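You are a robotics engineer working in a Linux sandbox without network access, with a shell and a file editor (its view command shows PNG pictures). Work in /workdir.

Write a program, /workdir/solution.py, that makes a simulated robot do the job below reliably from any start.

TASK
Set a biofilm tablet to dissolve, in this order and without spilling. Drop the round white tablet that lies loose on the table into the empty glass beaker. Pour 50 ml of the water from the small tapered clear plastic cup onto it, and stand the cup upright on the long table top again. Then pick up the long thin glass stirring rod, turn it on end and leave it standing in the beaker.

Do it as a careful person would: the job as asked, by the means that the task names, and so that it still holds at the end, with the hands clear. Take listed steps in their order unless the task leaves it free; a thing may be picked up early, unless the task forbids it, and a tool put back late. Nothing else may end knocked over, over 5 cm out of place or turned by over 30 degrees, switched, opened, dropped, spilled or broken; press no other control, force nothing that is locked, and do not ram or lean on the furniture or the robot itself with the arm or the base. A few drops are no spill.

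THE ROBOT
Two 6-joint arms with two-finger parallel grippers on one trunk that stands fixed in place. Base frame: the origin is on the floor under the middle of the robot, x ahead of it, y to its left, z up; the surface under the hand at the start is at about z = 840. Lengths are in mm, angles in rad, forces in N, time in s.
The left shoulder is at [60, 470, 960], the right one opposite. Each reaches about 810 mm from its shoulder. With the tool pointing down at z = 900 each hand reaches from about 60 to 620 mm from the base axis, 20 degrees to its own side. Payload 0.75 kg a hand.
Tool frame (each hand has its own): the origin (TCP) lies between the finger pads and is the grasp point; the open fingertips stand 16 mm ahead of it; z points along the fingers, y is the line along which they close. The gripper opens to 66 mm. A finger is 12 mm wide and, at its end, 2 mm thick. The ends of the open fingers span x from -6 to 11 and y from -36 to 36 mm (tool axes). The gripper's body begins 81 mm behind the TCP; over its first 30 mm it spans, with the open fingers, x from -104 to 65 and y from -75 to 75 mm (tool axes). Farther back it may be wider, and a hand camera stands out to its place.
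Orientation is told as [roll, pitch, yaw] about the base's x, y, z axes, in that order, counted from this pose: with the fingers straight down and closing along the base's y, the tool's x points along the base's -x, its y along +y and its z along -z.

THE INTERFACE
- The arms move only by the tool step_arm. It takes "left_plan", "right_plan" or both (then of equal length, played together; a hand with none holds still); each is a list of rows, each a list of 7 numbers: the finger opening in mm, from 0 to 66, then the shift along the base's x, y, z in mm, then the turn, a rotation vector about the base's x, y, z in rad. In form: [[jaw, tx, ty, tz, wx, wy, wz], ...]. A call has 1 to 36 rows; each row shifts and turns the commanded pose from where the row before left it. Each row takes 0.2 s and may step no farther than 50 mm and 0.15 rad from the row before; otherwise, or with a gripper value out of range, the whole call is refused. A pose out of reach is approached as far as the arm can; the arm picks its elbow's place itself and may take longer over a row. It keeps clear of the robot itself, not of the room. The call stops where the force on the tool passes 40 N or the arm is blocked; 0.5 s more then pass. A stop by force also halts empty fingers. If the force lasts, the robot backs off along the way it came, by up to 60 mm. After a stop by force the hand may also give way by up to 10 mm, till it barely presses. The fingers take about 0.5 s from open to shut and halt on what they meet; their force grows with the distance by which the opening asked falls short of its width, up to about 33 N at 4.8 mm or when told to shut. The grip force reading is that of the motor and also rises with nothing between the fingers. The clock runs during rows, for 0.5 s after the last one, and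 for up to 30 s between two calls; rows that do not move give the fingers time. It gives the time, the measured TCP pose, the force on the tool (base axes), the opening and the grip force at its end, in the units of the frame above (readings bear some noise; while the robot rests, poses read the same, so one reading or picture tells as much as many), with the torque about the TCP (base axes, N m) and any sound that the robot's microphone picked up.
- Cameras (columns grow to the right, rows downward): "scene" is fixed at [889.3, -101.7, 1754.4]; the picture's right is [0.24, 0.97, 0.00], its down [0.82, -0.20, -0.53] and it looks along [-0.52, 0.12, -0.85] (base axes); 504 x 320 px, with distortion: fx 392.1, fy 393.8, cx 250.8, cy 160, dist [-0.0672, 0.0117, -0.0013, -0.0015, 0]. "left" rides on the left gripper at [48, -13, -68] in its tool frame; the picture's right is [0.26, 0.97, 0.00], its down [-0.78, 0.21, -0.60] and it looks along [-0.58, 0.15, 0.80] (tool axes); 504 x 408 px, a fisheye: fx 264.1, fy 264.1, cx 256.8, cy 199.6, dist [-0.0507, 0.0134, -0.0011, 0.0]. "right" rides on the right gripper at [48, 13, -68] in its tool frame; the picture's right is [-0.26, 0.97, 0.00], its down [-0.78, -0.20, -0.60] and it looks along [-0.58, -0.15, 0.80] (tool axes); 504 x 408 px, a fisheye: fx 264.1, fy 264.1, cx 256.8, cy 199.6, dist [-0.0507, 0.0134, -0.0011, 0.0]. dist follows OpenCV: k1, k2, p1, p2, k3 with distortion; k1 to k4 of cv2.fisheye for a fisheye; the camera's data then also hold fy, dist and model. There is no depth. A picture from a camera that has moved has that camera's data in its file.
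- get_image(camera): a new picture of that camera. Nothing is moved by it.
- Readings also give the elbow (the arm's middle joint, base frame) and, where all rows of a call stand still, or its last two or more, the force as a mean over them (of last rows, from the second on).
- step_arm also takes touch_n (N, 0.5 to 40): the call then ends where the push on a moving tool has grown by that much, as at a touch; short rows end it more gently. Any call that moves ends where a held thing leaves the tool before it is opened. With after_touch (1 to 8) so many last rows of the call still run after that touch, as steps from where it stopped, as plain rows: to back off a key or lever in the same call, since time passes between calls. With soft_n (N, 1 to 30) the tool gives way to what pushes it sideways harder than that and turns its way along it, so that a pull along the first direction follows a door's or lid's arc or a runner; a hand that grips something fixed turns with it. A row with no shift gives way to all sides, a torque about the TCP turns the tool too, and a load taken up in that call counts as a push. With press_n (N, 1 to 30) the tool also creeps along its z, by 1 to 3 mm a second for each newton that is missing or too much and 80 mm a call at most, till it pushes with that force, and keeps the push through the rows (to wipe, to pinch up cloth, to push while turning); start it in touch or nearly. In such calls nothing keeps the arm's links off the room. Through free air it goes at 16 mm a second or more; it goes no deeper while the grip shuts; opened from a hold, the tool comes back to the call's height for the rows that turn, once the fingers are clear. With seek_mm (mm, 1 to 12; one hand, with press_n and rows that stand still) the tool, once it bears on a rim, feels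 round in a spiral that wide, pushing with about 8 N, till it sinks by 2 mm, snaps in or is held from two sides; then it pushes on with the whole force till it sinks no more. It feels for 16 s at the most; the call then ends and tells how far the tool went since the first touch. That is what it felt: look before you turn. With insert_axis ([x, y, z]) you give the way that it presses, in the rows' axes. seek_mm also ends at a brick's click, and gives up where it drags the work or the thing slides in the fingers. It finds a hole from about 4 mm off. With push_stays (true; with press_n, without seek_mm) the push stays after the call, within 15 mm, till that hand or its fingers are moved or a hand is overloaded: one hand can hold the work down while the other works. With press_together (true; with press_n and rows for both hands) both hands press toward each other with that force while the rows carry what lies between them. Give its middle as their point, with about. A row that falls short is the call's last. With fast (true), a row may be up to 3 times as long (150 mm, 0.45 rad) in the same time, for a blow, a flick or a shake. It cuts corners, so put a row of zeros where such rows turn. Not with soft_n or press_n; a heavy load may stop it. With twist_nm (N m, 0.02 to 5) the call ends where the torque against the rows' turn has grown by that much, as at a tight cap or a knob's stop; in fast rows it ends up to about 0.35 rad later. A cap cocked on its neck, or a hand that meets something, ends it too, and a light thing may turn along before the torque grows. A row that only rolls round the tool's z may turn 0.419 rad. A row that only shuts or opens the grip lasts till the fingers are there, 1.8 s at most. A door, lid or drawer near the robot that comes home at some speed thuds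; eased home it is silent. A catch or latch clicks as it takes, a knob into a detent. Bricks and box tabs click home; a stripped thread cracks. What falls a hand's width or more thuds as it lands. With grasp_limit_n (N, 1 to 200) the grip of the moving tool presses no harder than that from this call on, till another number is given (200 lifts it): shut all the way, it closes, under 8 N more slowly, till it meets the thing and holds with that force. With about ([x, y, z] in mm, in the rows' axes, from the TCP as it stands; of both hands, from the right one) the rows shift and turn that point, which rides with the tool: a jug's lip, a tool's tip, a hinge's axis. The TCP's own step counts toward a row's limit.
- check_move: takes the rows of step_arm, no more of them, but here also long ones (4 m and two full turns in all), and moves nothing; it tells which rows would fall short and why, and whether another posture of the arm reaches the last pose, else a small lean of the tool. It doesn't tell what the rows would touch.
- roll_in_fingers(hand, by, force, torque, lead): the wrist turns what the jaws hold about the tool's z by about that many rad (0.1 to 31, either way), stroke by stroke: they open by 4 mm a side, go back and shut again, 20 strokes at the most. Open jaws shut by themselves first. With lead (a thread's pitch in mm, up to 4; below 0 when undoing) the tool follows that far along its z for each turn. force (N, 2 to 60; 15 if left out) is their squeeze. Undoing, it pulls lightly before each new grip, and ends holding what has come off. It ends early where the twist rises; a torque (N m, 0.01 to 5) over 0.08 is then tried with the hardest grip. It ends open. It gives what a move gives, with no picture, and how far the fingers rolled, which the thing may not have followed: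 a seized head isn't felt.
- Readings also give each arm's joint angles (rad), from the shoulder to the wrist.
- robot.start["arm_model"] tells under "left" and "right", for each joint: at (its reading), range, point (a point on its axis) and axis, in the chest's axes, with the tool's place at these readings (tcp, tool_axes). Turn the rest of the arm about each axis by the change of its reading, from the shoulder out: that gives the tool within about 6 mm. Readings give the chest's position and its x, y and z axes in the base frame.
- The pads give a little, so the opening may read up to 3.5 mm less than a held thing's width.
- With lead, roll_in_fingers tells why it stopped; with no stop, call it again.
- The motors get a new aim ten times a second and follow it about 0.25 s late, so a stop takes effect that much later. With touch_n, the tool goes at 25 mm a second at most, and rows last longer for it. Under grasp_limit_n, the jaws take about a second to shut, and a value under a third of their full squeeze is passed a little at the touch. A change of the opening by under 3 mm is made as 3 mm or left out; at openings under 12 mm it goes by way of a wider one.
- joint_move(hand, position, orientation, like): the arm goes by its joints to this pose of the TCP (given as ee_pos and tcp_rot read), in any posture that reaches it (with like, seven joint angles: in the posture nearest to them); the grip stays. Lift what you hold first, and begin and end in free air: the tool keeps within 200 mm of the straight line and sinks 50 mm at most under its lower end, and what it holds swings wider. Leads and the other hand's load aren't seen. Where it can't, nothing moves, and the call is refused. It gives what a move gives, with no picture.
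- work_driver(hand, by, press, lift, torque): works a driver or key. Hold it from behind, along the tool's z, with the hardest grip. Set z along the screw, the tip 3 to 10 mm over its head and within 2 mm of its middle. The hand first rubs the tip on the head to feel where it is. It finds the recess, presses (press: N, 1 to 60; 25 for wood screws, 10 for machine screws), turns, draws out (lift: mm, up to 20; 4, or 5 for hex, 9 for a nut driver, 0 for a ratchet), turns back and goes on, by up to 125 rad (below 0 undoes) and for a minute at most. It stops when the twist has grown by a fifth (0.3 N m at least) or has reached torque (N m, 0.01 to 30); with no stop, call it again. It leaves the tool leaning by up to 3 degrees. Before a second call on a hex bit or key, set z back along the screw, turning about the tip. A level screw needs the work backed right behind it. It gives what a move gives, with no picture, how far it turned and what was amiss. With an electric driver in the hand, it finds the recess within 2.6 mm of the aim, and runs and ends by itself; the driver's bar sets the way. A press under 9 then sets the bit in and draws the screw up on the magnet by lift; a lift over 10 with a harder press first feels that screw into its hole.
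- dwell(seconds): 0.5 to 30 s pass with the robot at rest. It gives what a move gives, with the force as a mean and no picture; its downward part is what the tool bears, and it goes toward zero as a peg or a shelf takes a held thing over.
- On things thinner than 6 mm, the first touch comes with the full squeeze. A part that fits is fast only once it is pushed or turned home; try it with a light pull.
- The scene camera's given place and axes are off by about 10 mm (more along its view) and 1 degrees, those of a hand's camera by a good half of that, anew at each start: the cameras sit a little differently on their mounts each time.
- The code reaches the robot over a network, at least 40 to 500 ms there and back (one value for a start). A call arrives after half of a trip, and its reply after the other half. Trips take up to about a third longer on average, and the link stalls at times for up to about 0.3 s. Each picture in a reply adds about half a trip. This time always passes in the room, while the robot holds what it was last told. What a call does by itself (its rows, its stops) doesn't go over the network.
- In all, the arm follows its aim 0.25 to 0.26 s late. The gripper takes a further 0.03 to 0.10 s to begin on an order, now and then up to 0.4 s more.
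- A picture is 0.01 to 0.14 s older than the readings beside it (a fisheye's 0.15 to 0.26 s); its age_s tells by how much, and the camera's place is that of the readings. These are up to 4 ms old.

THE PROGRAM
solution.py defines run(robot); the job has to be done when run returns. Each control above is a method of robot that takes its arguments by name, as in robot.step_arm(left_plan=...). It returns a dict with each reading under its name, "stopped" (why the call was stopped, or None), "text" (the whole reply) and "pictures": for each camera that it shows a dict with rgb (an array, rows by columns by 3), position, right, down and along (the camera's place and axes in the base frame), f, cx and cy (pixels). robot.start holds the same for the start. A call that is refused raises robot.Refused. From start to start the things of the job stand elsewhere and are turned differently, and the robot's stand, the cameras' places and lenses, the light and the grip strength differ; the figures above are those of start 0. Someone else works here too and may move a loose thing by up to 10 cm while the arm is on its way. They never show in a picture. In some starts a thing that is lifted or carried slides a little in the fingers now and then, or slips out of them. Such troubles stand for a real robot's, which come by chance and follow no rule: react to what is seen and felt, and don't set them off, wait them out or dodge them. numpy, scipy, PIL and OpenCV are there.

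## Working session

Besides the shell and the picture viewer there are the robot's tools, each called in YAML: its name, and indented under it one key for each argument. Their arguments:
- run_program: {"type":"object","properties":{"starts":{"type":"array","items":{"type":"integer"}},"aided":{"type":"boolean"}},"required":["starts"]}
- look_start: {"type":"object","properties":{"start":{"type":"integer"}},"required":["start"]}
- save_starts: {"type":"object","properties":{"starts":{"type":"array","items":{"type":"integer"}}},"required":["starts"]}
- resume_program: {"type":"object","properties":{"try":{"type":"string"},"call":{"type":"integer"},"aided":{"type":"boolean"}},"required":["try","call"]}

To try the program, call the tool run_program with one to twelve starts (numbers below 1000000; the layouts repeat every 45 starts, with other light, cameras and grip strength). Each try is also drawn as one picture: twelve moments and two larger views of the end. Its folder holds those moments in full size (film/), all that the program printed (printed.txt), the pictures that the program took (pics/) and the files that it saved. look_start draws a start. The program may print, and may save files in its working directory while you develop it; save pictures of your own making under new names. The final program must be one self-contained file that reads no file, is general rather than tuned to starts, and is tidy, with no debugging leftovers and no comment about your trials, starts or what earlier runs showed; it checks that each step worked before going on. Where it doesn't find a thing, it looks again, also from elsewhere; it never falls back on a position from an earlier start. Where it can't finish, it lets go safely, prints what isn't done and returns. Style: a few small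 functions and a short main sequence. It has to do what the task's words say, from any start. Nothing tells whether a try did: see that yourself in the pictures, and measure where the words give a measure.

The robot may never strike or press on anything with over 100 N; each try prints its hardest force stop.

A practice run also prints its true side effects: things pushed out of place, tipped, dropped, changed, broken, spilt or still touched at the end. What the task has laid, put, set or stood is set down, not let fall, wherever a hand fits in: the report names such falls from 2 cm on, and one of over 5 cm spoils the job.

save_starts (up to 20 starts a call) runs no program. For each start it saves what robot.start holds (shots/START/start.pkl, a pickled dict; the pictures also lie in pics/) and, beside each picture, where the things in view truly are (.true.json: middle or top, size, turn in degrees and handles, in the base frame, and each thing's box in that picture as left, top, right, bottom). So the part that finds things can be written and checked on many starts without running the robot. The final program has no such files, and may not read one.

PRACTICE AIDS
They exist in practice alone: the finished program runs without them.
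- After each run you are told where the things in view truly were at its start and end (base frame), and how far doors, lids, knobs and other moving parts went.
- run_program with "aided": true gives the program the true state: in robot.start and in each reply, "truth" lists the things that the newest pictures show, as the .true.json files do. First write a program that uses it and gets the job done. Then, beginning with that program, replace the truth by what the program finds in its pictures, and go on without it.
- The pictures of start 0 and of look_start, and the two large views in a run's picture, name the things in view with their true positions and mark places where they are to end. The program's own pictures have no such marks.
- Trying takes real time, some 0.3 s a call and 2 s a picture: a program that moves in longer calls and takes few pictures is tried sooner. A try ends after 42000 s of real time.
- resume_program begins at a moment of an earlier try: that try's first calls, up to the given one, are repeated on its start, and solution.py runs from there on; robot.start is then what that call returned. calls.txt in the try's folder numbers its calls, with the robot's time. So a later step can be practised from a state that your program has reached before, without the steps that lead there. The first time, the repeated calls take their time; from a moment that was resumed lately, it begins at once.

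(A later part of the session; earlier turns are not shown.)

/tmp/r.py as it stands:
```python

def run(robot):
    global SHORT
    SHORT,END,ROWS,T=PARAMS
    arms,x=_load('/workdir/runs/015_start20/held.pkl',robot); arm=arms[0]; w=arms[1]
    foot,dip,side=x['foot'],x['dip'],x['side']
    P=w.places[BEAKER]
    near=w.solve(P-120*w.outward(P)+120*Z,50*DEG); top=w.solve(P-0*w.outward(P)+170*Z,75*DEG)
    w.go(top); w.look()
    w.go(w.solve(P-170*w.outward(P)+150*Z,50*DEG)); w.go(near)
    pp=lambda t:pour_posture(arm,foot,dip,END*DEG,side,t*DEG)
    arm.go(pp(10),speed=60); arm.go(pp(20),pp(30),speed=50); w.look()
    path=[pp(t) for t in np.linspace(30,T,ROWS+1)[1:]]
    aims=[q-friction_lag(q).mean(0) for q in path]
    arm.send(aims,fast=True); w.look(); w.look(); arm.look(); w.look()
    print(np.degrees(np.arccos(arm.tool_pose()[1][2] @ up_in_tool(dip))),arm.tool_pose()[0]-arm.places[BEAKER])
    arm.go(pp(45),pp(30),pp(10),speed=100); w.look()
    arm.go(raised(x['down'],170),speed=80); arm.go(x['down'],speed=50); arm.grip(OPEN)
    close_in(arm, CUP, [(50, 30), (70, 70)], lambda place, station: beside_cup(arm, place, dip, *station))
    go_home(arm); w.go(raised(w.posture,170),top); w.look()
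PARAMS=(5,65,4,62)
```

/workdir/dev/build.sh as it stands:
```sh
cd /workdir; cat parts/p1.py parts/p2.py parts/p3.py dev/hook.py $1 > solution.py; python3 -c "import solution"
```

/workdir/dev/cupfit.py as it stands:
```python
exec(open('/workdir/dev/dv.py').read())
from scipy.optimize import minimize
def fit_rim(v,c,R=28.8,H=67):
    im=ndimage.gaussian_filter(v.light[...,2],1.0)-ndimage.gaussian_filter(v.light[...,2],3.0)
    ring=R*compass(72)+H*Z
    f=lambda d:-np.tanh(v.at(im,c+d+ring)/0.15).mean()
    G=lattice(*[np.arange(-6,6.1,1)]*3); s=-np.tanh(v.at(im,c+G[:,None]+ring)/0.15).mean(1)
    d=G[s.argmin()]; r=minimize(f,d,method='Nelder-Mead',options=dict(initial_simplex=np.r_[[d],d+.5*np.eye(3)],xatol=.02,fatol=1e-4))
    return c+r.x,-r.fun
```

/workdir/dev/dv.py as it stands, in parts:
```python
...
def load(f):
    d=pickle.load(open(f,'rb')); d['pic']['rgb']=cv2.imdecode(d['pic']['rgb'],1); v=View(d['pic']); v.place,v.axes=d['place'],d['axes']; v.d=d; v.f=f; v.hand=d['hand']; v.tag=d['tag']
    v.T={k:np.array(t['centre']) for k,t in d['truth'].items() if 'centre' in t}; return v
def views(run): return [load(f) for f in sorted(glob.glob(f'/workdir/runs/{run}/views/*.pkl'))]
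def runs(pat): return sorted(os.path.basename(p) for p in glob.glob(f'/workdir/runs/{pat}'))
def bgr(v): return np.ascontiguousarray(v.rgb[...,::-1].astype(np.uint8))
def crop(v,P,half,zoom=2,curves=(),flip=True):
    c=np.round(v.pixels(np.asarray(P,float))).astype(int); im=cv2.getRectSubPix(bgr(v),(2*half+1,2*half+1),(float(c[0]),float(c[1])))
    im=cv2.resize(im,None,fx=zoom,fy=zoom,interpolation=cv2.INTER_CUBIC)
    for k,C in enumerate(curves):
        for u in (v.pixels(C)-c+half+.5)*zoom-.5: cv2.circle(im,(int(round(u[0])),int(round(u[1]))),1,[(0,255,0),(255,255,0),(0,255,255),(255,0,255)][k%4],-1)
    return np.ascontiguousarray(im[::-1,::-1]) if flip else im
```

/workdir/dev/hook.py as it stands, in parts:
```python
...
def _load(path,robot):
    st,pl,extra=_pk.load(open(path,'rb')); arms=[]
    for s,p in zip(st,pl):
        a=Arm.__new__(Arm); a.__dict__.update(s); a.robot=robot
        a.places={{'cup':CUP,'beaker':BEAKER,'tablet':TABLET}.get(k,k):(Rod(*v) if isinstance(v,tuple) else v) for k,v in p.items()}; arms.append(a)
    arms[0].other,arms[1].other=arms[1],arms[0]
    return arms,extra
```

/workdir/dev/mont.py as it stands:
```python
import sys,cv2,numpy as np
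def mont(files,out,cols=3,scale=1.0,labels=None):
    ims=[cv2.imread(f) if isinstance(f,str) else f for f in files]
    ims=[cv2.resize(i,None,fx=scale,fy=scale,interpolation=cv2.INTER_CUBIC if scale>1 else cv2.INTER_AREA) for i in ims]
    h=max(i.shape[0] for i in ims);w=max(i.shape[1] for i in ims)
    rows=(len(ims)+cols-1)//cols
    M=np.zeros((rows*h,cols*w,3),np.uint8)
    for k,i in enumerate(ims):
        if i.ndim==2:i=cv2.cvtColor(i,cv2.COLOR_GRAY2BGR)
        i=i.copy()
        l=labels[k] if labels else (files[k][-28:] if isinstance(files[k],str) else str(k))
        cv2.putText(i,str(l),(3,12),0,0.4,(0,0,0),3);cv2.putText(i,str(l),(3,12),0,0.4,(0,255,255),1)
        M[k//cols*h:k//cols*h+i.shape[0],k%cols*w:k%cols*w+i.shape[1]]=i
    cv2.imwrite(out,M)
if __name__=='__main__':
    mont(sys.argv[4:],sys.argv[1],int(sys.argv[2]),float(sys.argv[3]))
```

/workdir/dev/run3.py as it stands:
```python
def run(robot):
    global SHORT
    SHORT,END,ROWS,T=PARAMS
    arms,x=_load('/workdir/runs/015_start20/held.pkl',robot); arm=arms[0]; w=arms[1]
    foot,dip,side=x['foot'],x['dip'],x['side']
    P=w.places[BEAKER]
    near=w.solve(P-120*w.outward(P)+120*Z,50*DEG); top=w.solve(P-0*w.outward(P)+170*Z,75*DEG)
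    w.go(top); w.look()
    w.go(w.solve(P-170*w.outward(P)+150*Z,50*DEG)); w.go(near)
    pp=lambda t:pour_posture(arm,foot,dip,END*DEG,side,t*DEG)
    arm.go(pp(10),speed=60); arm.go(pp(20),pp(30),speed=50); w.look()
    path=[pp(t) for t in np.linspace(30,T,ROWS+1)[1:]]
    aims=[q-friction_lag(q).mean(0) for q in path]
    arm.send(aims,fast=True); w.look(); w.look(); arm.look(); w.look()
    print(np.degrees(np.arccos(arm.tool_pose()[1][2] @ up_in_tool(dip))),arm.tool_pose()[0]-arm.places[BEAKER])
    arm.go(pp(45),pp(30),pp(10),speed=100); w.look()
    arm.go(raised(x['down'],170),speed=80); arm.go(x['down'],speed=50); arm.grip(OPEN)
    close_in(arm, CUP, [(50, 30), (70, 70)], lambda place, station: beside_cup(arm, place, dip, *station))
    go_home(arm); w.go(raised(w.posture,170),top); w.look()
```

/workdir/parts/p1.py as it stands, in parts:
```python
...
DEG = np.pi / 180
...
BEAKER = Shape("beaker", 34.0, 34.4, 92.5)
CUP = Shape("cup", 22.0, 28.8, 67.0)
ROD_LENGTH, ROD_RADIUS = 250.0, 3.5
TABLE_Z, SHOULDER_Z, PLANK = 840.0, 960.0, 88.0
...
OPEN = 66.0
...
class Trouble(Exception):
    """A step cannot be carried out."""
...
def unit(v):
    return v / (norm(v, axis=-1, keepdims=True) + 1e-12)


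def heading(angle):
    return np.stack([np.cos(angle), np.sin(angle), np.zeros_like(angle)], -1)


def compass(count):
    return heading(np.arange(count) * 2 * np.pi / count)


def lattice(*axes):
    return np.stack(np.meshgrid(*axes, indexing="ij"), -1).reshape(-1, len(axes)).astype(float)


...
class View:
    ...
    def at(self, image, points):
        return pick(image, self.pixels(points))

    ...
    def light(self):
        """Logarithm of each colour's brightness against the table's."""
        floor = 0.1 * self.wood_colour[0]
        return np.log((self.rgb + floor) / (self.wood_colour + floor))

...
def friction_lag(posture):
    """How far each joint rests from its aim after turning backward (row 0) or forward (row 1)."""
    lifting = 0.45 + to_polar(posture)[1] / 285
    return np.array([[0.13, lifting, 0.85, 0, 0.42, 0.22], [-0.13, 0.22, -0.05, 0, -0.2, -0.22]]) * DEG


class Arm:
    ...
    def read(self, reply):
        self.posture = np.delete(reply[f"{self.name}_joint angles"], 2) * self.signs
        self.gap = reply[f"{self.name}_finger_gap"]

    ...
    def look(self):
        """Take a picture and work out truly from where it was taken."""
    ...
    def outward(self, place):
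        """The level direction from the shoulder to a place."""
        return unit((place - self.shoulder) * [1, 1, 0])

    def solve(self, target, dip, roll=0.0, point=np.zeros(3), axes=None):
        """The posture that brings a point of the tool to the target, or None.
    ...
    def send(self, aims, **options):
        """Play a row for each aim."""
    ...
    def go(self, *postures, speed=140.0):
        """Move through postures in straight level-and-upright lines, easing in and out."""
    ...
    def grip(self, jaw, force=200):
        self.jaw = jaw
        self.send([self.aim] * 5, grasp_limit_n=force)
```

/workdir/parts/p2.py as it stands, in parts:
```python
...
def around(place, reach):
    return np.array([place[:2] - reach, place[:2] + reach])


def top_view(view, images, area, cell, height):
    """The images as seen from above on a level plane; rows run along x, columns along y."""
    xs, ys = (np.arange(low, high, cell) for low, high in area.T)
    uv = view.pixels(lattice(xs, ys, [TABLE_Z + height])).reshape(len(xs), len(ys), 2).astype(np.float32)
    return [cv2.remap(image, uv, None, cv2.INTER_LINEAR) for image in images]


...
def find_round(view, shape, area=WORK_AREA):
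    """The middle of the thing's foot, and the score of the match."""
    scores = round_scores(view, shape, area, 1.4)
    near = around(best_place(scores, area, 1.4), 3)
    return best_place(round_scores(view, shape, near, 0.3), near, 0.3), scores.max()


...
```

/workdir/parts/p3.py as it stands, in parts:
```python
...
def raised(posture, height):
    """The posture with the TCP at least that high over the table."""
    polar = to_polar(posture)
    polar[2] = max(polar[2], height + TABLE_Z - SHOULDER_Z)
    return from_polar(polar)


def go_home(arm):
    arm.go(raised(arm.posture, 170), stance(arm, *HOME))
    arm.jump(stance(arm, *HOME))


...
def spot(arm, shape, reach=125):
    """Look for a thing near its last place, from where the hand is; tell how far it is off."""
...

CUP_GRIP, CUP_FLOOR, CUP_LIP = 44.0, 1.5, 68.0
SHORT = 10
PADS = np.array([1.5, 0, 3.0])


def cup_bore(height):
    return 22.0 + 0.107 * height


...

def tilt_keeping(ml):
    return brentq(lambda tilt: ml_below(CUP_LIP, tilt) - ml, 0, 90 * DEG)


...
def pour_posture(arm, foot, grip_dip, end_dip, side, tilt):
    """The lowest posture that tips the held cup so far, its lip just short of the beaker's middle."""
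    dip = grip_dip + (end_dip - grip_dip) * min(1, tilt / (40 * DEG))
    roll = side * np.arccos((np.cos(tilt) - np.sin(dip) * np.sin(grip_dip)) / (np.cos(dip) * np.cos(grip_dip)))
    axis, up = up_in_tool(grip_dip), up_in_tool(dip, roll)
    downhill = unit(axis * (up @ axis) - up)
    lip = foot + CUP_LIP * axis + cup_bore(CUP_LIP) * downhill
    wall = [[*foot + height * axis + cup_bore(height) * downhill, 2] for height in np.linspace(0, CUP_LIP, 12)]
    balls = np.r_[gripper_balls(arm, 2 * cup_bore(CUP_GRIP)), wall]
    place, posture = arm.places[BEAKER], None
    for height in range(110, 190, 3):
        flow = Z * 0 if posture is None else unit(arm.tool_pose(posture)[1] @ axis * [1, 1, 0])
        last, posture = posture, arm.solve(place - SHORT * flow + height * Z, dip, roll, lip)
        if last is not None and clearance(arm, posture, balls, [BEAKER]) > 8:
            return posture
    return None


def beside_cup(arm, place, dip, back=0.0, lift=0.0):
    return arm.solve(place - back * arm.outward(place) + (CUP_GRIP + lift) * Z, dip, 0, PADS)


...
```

View /workdir/v/a.png

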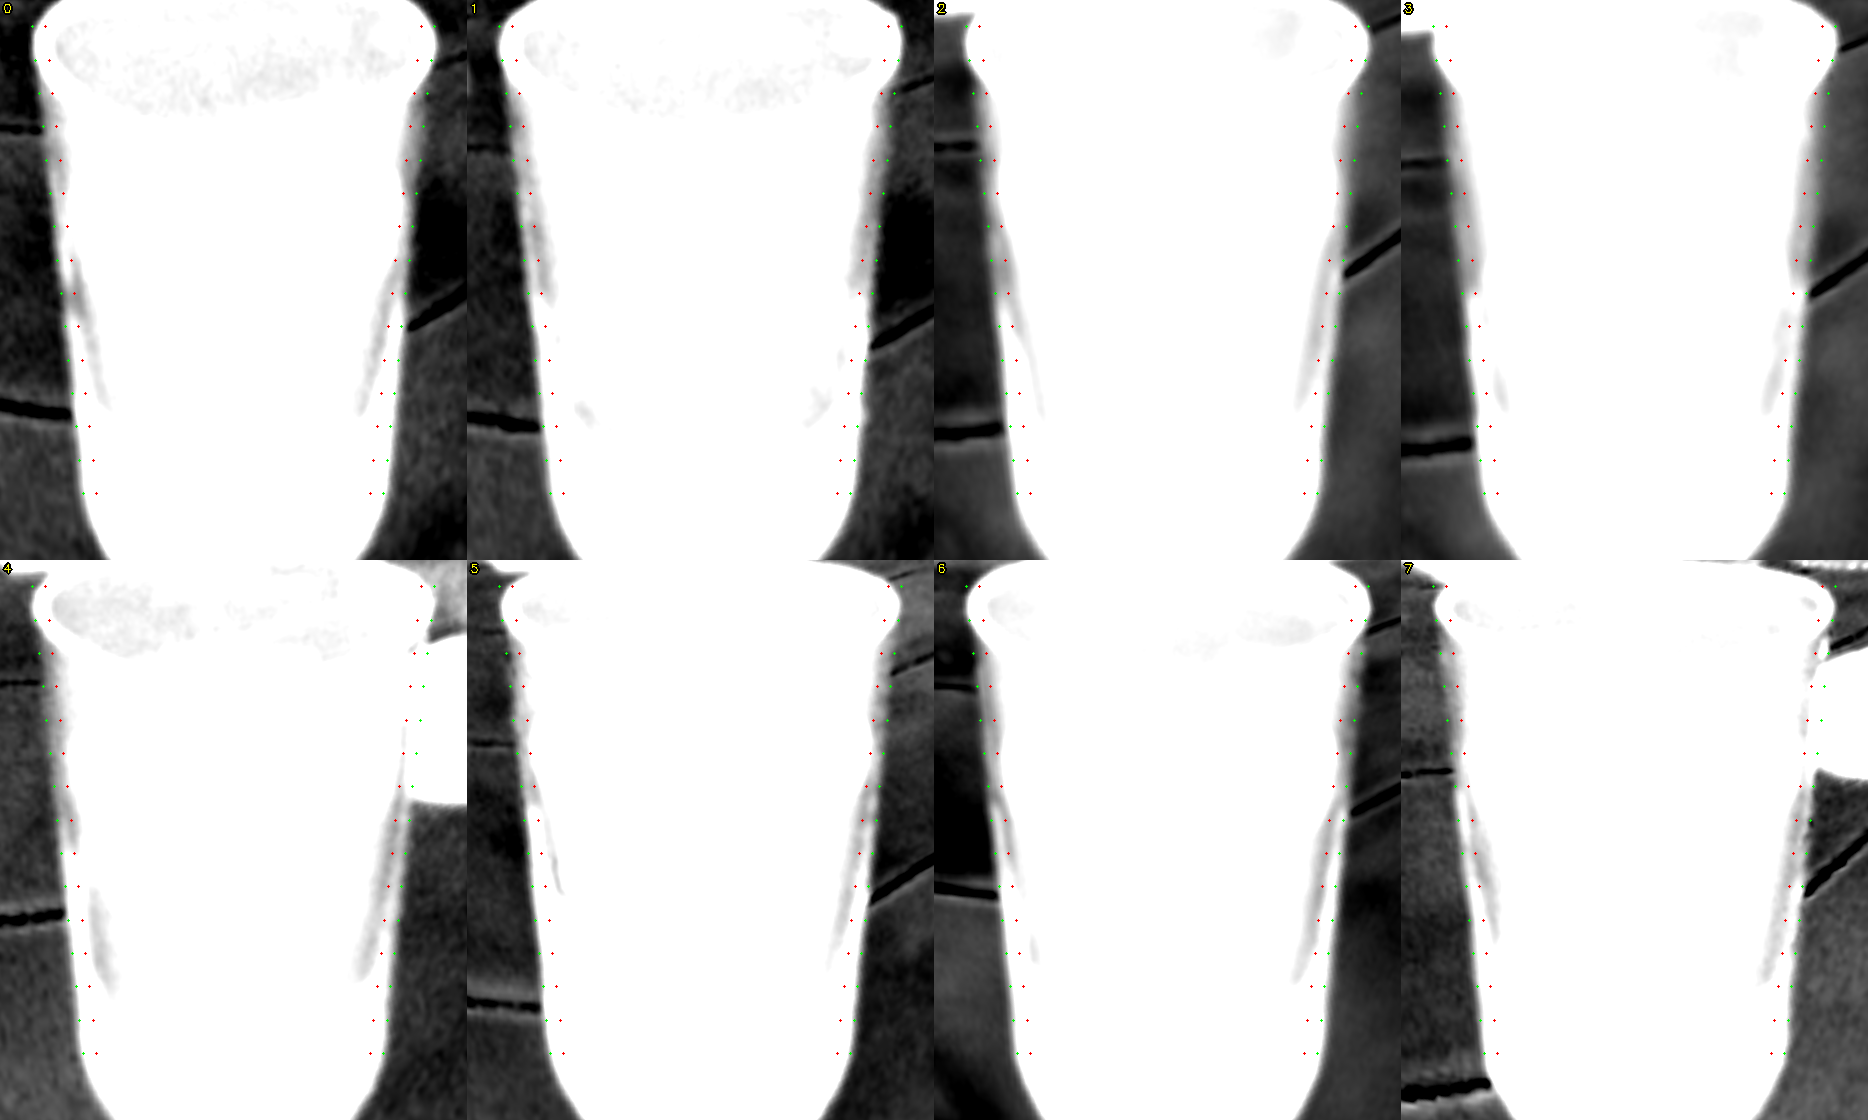

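```bash
cd /workdir; rm -f v/*.png; cat > /tmp/t.py <<'E'
exec(open('/workdir/dev/cupfit.py').read())
import matplotlib; matplotlib.use('Agg'); import matplotlib.pyplot as plt
LV=np.arange(6,60,.2)
def curves(v,c,im):
    out=unit((c-v.place)*[1,1,0]); an=np.arctan2(out[1],out[0]); R=[]
    for a0,sg in ((np.pi,-1),(0,1)):
        ways=heading(an+a0+np.linspace(-65,65,40)*DEG)
        P=c+LV[:,None,None]*Z+cup_bore(LV)[:,None,None]*ways
        d=v.at(im,P+sg*1.0*Z)-v.at(im,P-sg*1.0*Z)
        R.append(np.tanh(d/0.05).mean(1))
    return R
L=[('013_start0',25),('013_start0',26),('013_start0',55),('013_start0',54),('015_start20',24),('015_start20',25),('017_start20',8),('017_start20',7)]+[(f'009_start{s}',k) for s in (3,5,8,14,16,20,28,35) for k in (13,14)]
fig,ax=plt.subplots(6,4,figsize=(19,13)); ax=ax.ravel()
for k,(r,i) in enumerate(L):
    v=load(f'runs/{r}/views/{i:03d}.pkl'); 
    c0=v.T['cup'].copy() if 'cup' in v.T else np.array([474,162,840.]); c0[2]=840
    c,s=find_round(v,CUP,around(c0,25)); c2,s2=fit_rim(v,c)
    n,f=curves(v,c2,ndimage.gaussian_filter(v.light[...,0],.7)); ax[k].plot(LV,n,LV,f,LV,(n+f)/2,'k'); ax[k].set_title(f'{r} {i} {s2:.2f} n{LV[n.argmax()]:.1f} f{LV[f.argmax()]:.1f} b{LV[(n+f).argmax()]:.1f}',fontsize=9); ax[k].set_ylim(-.6,1)
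plt.tight_layout(); plt.savefig('v/a.png',dpi=95)
E
python3 /tmp/t.py
```

```text
Traceback (most recent call last):
  File "/tmp/t.py", line 2, in <module>
    import matplotlib; matplotlib.use('Agg'); import matplotlib.pyplot as plt
    ^^^^^^^^^^^^^^^^^
ModuleNotFoundError: No module named 'matplotlib'
```

View /workdir/v/a.png

```text
The path /workdir/v/a.png does not exist. Please provide a valid path.
```

```bash
cd /workdir; cat >> dev/dv.py <<'E'
def plot(x,ys,title='',lo=-.6,hi=1,w=460,h=200):
    im=np.full((h,w,3),255,np.uint8); x=np.asarray(x); px=(x-x[0])/(x[-1]-x[0])*(w-1)
    cv2.line(im,(0,int((hi)/(hi-lo)*h)),(w,int(hi/(hi-lo)*h)),(200,200,200))
    for y,c in zip(ys,[(255,0,0),(0,128,255),(0,0,0),(0,160,0),(200,0,200)]): cv2.polylines(im,[np.c_[px,(hi-np.asarray(y))/(hi-lo)*h].astype(np.int32)],False,c)
    cv2.putText(im,title,(3,h-6),0,.42,(0,0,160)); cv2.rectangle(im,(0,0),(w-1,h-1),(0,0,0)); return im
E
python3 - <<'E'
s=open('/tmp/t.py').read()
s=s.replace("import matplotlib; matplotlib.use('Agg'); import matplotlib.pyplot as plt","S=[]").replace("fig,ax=plt.subplots(6,4,figsize=(19,13)); ax=ax.ravel()\n","")
s=s.replace("ax[k].plot(LV,n,LV,f,LV,(n+f)/2,'k'); ax[k].set_title(","S.append(plot(LV,[n,f,(n+f)/2],").replace(",fontsize=9); ax[k].set_ylim(-.6,1)","))").replace("plt.tight_layout(); plt.savefig('v/a.png',dpi=95)","mont(S,'v/a.png',4,1)")
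open('/tmp/t.py','w').write(s)
E
python3 /tmp/t.py
```

```text
(no output)
```

View /workdir/v/a.png

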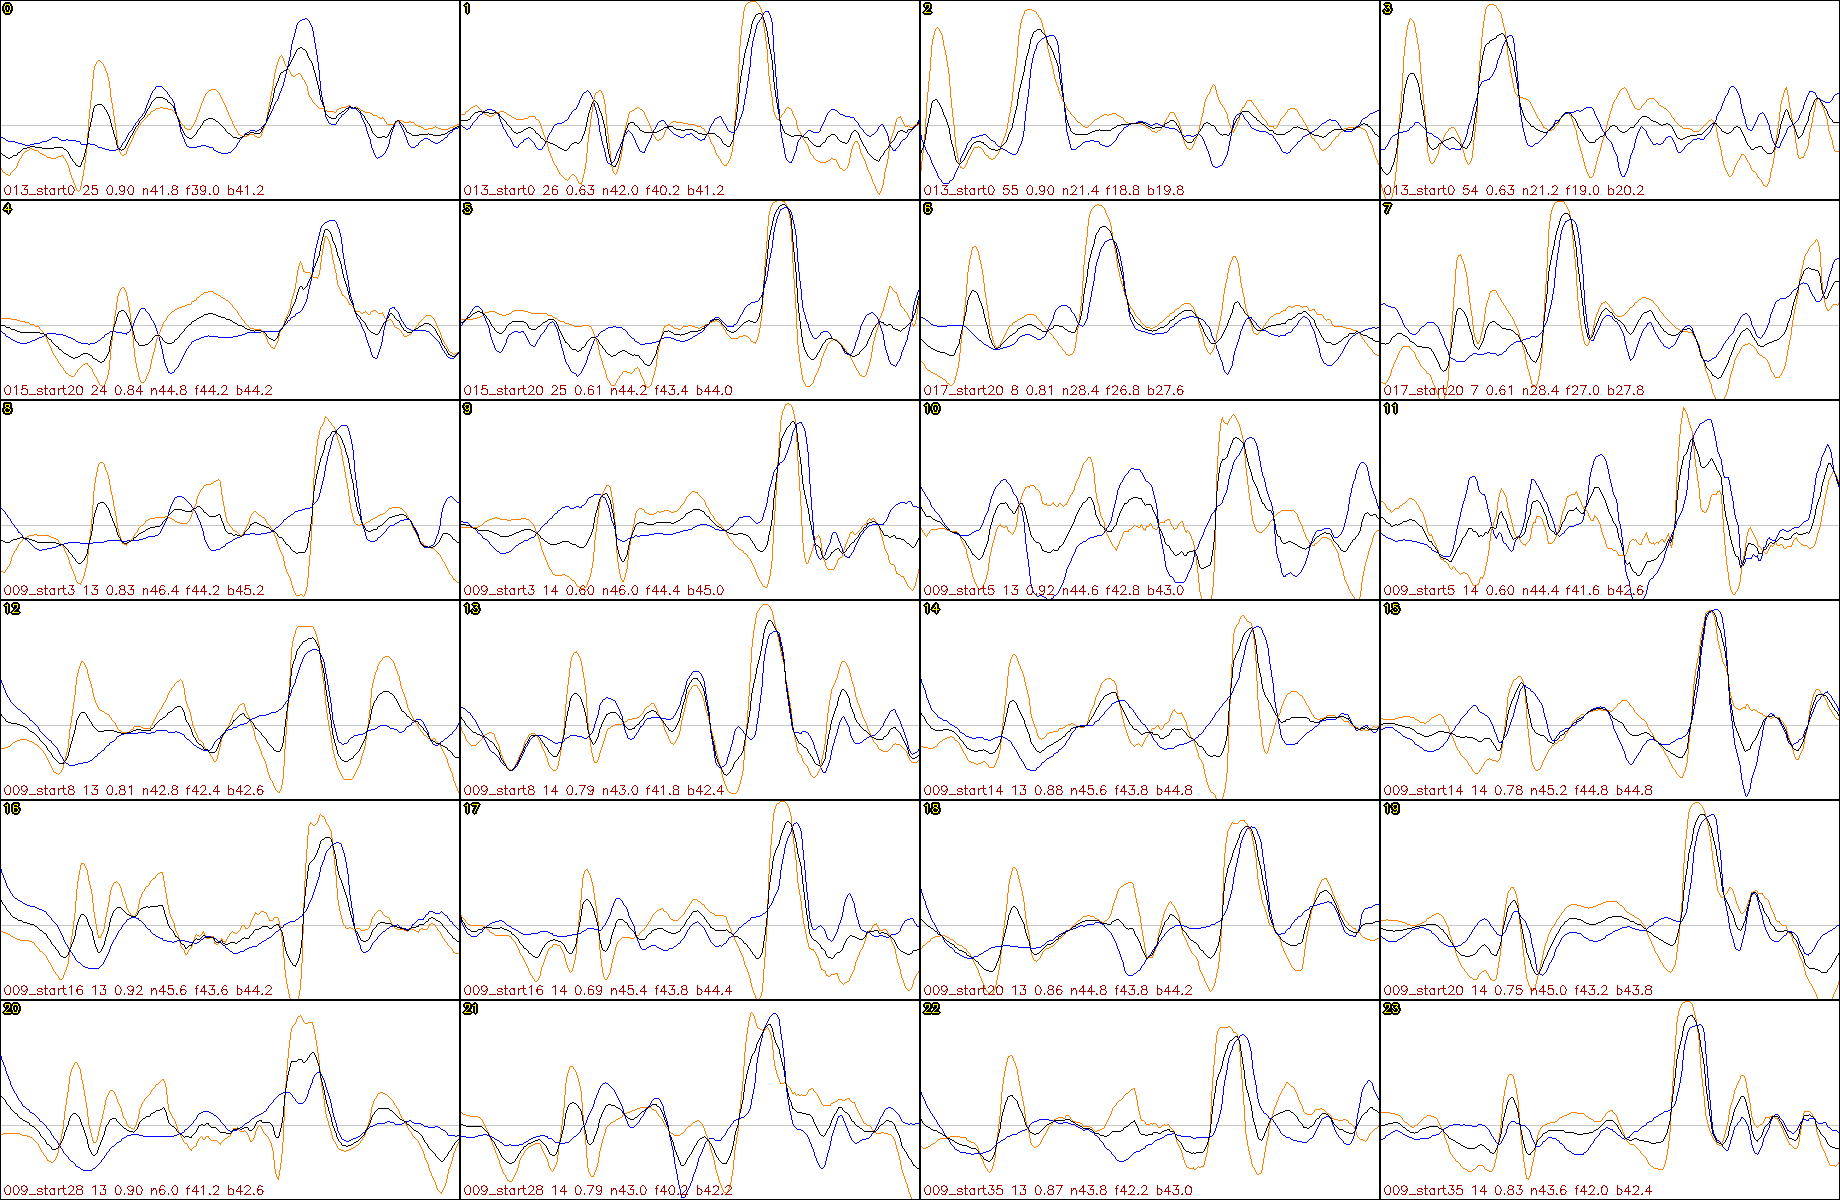

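```bash
cd /workdir; cat >> parts/p2.py <<'E'


def cup_bore(height):
    return 22.0 + 0.107 * height


def ml_below(level, tilt=0.0):
    """What the tilted cup holds under a surface that meets its lower side at this level."""
    heights = np.arange(CUP_FLOOR + 0.05, CUP_LIP, 0.1)
    radius = cup_bore(heights)
    edge = np.clip((cup_bore(level) - (level - heights) / np.tan(max(tilt, 1e-3))) / radius, -1, 1)
    return (radius ** 2 * (np.arccos(edge) - edge * np.sqrt(1 - edge ** 2))).sum() * 0.1 / 1000


def fit_rim(view, place):
    """Where the standing cup's white rim puts its foot, near a first guess, and the match."""
    ridge = ndimage.gaussian_filter(view.light[..., 2], 1) - ndimage.gaussian_filter(view.light[..., 2], 3)
    rim = CUP.top * compass(72) + CUP.height * Z
    for step in (1.2, 0.2):
        places = place + step * lattice(*[range(-6, 7)] * 3)
        scores = np.tanh(view.at(ridge, places[:, None] + rim) / 0.15).mean(1)
        place = places[scores.argmax()]
    return place, scores.max()


def level_scores(view, place):
    """For each of LEVELS, how clearly the water's darker surface ends there, near and far."""
    red, out = ndimage.gaussian_filter(view.light[..., 0], 0.7), place - view.place
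    arc = heading(np.arctan2(out[1], out[0]) + np.linspace(-65, 65, 40) * DEG)
    scores = []
    for far in (1, -1):
        edge = place + LEVELS[:, None, None] * Z + (cup_bore(LEVELS) - 1.2)[:, None, None] * arc * far
        scores.append(np.tanh((view.at(red, edge + far * Z) - view.at(red, edge - far * Z)) / 0.05).mean(1))
    return (np.mean(scores, 0) + np.min(scores, 0)) / 2


def water_in_cup(scores):
    """The millilitres that the level scores of some pictures point to."""
    scores = ndimage.gaussian_filter1d(np.mean(scores, 0), 3)
    if scores.max() < 0.25:
        raise Trouble("the water's level cannot be seen")
    return ml_below(LEVELS[scores.argmax()])
E
python3 - <<'E'
s=open('parts/p1.py').read()
s=s.replace("ROD_LENGTH, ROD_RADIUS =","CUP_FLOOR, CUP_LIP, LEVELS = 1.5, 68.0, np.arange(5, 58, 0.1)\nROD_LENGTH, ROD_RADIUS =")
open('parts/p1.py','w').write(s)
s=open('parts/p3.py').read()
s=s.replace("CUP_GRIP, CUP_FLOOR, CUP_LIP = 44.0, 1.5, 68.0","CUP_GRIP = 44.0")
a=s.index("def cup_bore"); b=s.index("def tilt_keeping"); s=s[:a]+s[b:]
s=s.replace("place - SHORT * flow","place - np.interp(tilt / DEG, (45, 65), (3, 14)) * flow").replace("SHORT = 10\n","")
open('parts/p3.py','w').write(s)
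E
cat > dev/run3.py <<'E'

def run(robot):
    END,UP,HOLD,DOWN,T=PARAMS
    arms,x=_load('/workdir/runs/015_start20/held.pkl',robot); arm=arms[0]; w=arms[1]
    foot,dip,side=x['foot'],x['dip'],x['side']
    P=w.places[BEAKER]
    top=w.solve(P-45*w.outward(P)+170*Z,70*DEG)
    w.go(top); w.look(); go_home(w)
    pp=lambda t:pour_posture(arm,foot,dip,END*DEG,side,t*DEG)
    arm.go(pp(10),speed=60); arm.go(pp(20),pp(32),speed=50); spot(arm,BEAKER)
    path=[pp(t) for t in np.r_[np.linspace(32,T,UP+1)[1:],[T]*HOLD,np.linspace(T,32,DOWN+1)[1:]]]
    t0=_T[0]; arm.send([q-friction_lag(q).mean(0) for q in path],fast=True); print('took',_T[0]-t0,len(path)); arm.look()
    arm.go(pp(10),speed=100)
    arm.go(raised(x['down'],170),speed=80); arm.go(x['down'],speed=50); arm.grip(OPEN)
    sc=[]
    for st in [(50, 40), (70, 70)]:
        arm.go(beside_cup(arm,arm.places[CUP],dip,*st)); v=arm.look(); c,s=fit_rim(v,arm.places[CUP]); sc.append(level_scores(v,c)); print(c,s,sc[-1].max(),water_in_cup(sc[-1:]))
    print('LEFT',PARAMS,water_in_cup(sc))
    go_home(arm); w.go(top); w.look()
E
cat > dev/show3.py <<'E'
exec(open('/workdir/dev/dv.py').read())
S=[];L=[]
for r in sys.argv[1:]:
    A=views(runs(r+'*')[0]);B=np.array([362,-55,840.])
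    ar=around(B,130); T=[top_view(v,[v.rgb],ar,.64,0)[0] for v in (A[0],A[-1])]
    S+=[bgr(A[2])[::-1,::-1][:,98:].copy(),np.clip(128+(T[1]/np.median(T[1],(0,1))-T[0]/np.median(T[0],(0,1)))*250,0,255).astype(np.uint8)[::-1,::-1,1].copy(),crop(A[-1],B+30*Z,100,2)]; L+=[r]*3
mont(S,'v/a.png',6,.8,L)
E
(cat dev/run3.py; echo "PARAMS=(40,3,5,3,70)") > /tmp/r.py; sh dev/build.sh /tmp/r.py
```

```text
(no output)
```

resume_program:
  try: "015_start20"
  call: 71

```text
start 20: the program ran to its end; ended at 211 s after 21 calls; force stops 0; side effects: none; picture: runs/019_start20/film.png
truly, at the start (base frame, mm): pool tablet middle [324.0, 49.0, 850.0], turned 30.0 degrees; lab beaker middle [367.0, -52.0, 887.0], turned -150.0 degrees; dosing cup middle [479.0, 161.0, 874.0], turned -24.0 degrees; patio table top [590.0, -300.0, 840.0], turned -90.0 degrees; stirring rod middle [371.0, -305.0, 843.0], turned -152.0 degrees; sample cell middle [515.0, -380.0, 872.0], turned -90.0 degrees; cleaning cloth middle [703.0, 483.0, 843.0], its own corners [[610.0, 580.0, 843.0], [604.0, 396.0, 843.0], [790.0, 389.0, 843.0], [795.0, 573.0, 843.0]], 100% lying open; sample cell middle [527.0, -418.0, 872.0], turned -90.0 degrees
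truly, at the end (base frame, mm): lab beaker middle [363.0, -52.0, 887.0], turned -148.0 degrees; dosing cup middle [478.0, 163.0, 874.0], turned -49.0 degrees; patio table top [590.0, -300.0, 840.0], turned -90.0 degrees; stirring rod middle [371.0, -305.0, 843.0], turned -152.0 degrees; sample cell middle [515.0, -380.0, 872.0], turned -90.0 degrees; sample cell middle [527.0, -418.0, 872.0], turned -90.0 degrees; concrete sample middle [750.0, -80.0, 852.0], turned -92.0 degrees; sample cell middle [539.0, -456.0, 872.0], turned -90.0 degrees
  spot 1 left beaker [361.3 -55.  840. ] 0.34 [-1.5 -1.8  0. ]
took 3.0999999999999943 11
[473.1 164.8 839.8] 0.6050933 0.8080315 27.178719145762113
[474.1 164.8 839.2] 0.83054936 0.64694667 27.35831950811857
LEFT (40, 3, 5, 3, 70) 27.178719145762113
```

```bash
cd /workdir; (cat dev/run3.py; echo "PARAMS=(40,4,10,3,70)") > /tmp/r.py; sh dev/build.sh /tmp/r.py
```

```text
(no output)
```

resume_program:
  try: "015_start20"
  call: 71

```text
start 20: the program ran to its end; ended at 212 s after 21 calls; force stops 0; side effects: none; picture: runs/020_start20/film.png
truly, at the start (base frame, mm): pool tablet middle [324.0, 49.0, 850.0], turned 30.0 degrees; lab beaker middle [367.0, -52.0, 887.0], turned -150.0 degrees; dosing cup middle [479.0, 161.0, 874.0], turned -24.0 degrees; patio table top [590.0, -300.0, 840.0], turned -90.0 degrees; stirring rod middle [371.0, -305.0, 843.0], turned -152.0 degrees; sample cell middle [515.0, -380.0, 872.0], turned -90.0 degrees; cleaning cloth middle [703.0, 483.0, 843.0], its own corners [[610.0, 580.0, 843.0], [604.0, 396.0, 843.0], [790.0, 389.0, 843.0], [795.0, 573.0, 843.0]], 100% lying open; sample cell middle [527.0, -418.0, 872.0], turned -90.0 degrees
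truly, at the end (base frame, mm): lab beaker middle [365.0, -52.0, 887.0], turned -149.0 degrees; dosing cup middle [484.0, 159.0, 874.0], turned -22.0 degrees; patio table top [590.0, -300.0, 840.0], turned -90.0 degrees; stirring rod middle [371.0, -305.0, 843.0], turned -152.0 degrees; sample cell middle [515.0, -380.0, 872.0], turned -90.0 degrees; sample cell middle [527.0, -418.0, 872.0], turned -90.0 degrees; concrete sample middle [750.0, -80.0, 852.0], turned -92.0 degrees; sample cell middle [539.0, -456.0, 872.0], turned -90.0 degrees
  spot 1 left beaker [361.8 -51.4 840. ] 0.59 [-1.   1.8  0. ]
took 4.900000000000006 17
[478.9 160.6 839.8] 0.603586 0.85093385 25.569539239277844
[478.7 161.  839.6] 0.7949129 0.77198243 26.10448938115447
LEFT (40, 4, 10, 3, 70) 25.747695793923803
```

```bash
cd /workdir; (cat dev/run3.py; echo "PARAMS=(40,4,10,3,76)") > /tmp/r.py; sh dev/build.sh /tmp/r.py
```

```text
(no output)
```

resume_program:
  try: "015_start20"
  call: 71

```text
start 20: the program ran to its end; ended at 212 s after 21 calls; force stops 0; side effects: none; picture: runs/021_start20/film.png
truly, at the start (base frame, mm): pool tablet middle [324.0, 49.0, 850.0], turned 30.0 degrees; lab beaker middle [367.0, -52.0, 887.0], turned -150.0 degrees; dosing cup middle [479.0, 161.0, 874.0], turned -24.0 degrees; patio table top [590.0, -300.0, 840.0], turned -90.0 degrees; stirring rod middle [371.0, -305.0, 843.0], turned -152.0 degrees; sample cell middle [515.0, -380.0, 872.0], turned -90.0 degrees; cleaning cloth middle [703.0, 483.0, 843.0], its own corners [[610.0, 580.0, 843.0], [604.0, 396.0, 843.0], [790.0, 389.0, 843.0], [795.0, 573.0, 843.0]], 100% lying open; sample cell middle [527.0, -418.0, 872.0], turned -90.0 degrees
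truly, at the end (base frame, mm): lab beaker middle [365.0, -52.0, 887.0], turned -149.0 degrees; dosing cup middle [482.0, 161.0, 874.0], turned -22.0 degrees; patio table top [590.0, -300.0, 840.0], turned -90.0 degrees; stirring rod middle [371.0, -305.0, 843.0], turned -152.0 degrees; sample cell middle [515.0, -380.0, 872.0], turned -90.0 degrees; sample cell middle [527.0, -418.0, 872.0], turned -90.0 degrees; concrete sample middle [750.0, -80.0, 852.0], turned -92.0 degrees; sample cell middle [539.0, -456.0, 872.0], turned -90.0 degrees
  spot 1 left beaker [361. -55. 840.] 0.35 [-1.8 -1.8  0. ]
took 4.400000000000006 17
[476.5 162.2 839.8] 0.6088687 0.8230588 14.665366957592365
[476.3 162.4 839.6] 0.8071982 0.7519054 15.507988970238191
LEFT (40, 4, 10, 3, 76) 15.170472995435992
```

```bash
cd /workdir; (cat dev/run3.py; echo "PARAMS=(15,4,10,3,70)") > /tmp/r.py; sh dev/build.sh /tmp/r.py
```

```text
(no output)
```

resume_program:
  try: "015_start20"
  call: 71

```text
start 20: the program ran to its end; ended at 212 s after 21 calls; force stops 0; side effects: none; picture: runs/022_start20/film.png
truly, at the start (base frame, mm): pool tablet middle [324.0, 49.0, 850.0], turned 30.0 degrees; lab beaker middle [367.0, -52.0, 887.0], turned -150.0 degrees; dosing cup middle [479.0, 161.0, 874.0], turned -24.0 degrees; patio table top [590.0, -300.0, 840.0], turned -90.0 degrees; stirring rod middle [371.0, -305.0, 843.0], turned -152.0 degrees; sample cell middle [515.0, -380.0, 872.0], turned -90.0 degrees; cleaning cloth middle [703.0, 483.0, 843.0], its own corners [[610.0, 580.0, 843.0], [604.0, 396.0, 843.0], [790.0, 389.0, 843.0], [795.0, 573.0, 843.0]], 100% lying open; sample cell middle [527.0, -418.0, 872.0], turned -90.0 degrees
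truly, at the end (base frame, mm): lab beaker middle [366.0, -52.0, 887.0], turned -150.0 degrees; dosing cup middle [483.0, 160.0, 874.0], turned -22.0 degrees; patio table top [590.0, -300.0, 840.0], turned -90.0 degrees; stirring rod middle [371.0, -305.0, 843.0], turned -152.0 degrees; sample cell middle [515.0, -380.0, 872.0], turned -90.0 degrees; sample cell middle [527.0, -418.0, 872.0], turned -90.0 degrees; concrete sample middle [750.0, -80.0, 852.0], turned -92.0 degrees; sample cell middle [539.0, -456.0, 872.0], turned -90.0 degrees
  spot 1 left beaker [360.7 -59.7 840. ] 0.18 [-2.1 -6.5  0. ]
took 4.300000000000011 17
[477.3 162.  839.8] 0.6418889 0.8750185 22.03992578480823
[477.7 161.8 839.4] 0.78560525 0.7497542 22.214894739369985
LEFT (15, 4, 10, 3, 70) 22.214894739369985
```

```bash
cd /workdir; rm -f v/*.png; python3 dev/show3.py 019 020 021 022; cat > /tmp/t.py <<'E'
exec(open('/workdir/dev/dv.py').read())
S=[]
for r in ('019','020','021','022'):
    A=views(r+'_start20'); v=A[1]; B=np.array([362.8,-53.2,840])
    print(v.d['fixed'],v.d['tool'][0],v.d['drift'][3:],(v.d['drift'][:3]/DEG).round(2).tolist(),v.d['posture']/DEG,(v.d['posture']-v.d['aim'])/DEG, (A[2].d['posture']-A[2].d['aim'])/DEG)
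    S.append(crop(v,B+110*Z,150,1.5,[B+92.5*Z+34.4*compass(50)]))
mont(S,'v/b.png',4,1)
E
python3 /tmp/t.py; cat runs/020_start20/calls.txt | tail -22 | head -12
```

```text
True [400.4 -42.  994. ] [0.5 0.  1.4] [0.05, 0.25, 0.2] [-57.   23.2  83.9   0.8  21.   41.1] [-0.2  0.6  0.9  0.8 -0.  -0.8] [-0.2  2.8  0.3  0.3 -0.3  0.6]
False [399.8 -41.8 991. ] [0.2 0.  0.4] [0.03, -0.09, 0.06] [-57.   23.3  84.    0.7  20.9  41.1] [-0.2  0.7  0.9  0.7 -0.1 -0.8] [-0.2  2.9  0.2  0.8 -0.5 -0.6]
True [399.5 -42.6 993.9] [0.5 0.  2.3] [-0.03, 0.14, 0.17] [-57.   23.3  83.8   0.1  21.3  41.7] [-0.2  0.7  0.8  0.1  0.3 -0.1] [-0.1  3.  -0.2  0.3 -0.   0.2]
True [398.4 -63.1 992.6] [0.4 0.  1.2] [0.09, 0.17, 0.25] [-58.3  24.7  94.   -1.  -10.1  29.6] [-0.1  0.4  0.1 -1.   0.4  0.8] [ 0.2  1.9  1.1 -0.  -0.4  0.5]
71 154.5 s step_arm
72 159.5 s step_arm
73 159.6 s get_image
74 164.7 s step_arm
75 165.5 s joint_move
76 171.3 s step_arm
77 176.5 s step_arm
78 176.6 s get_image
79 181.4 s step_arm
80 181.5 s get_image
81 185.0 s step_arm
82 189.8 s step_arm
```

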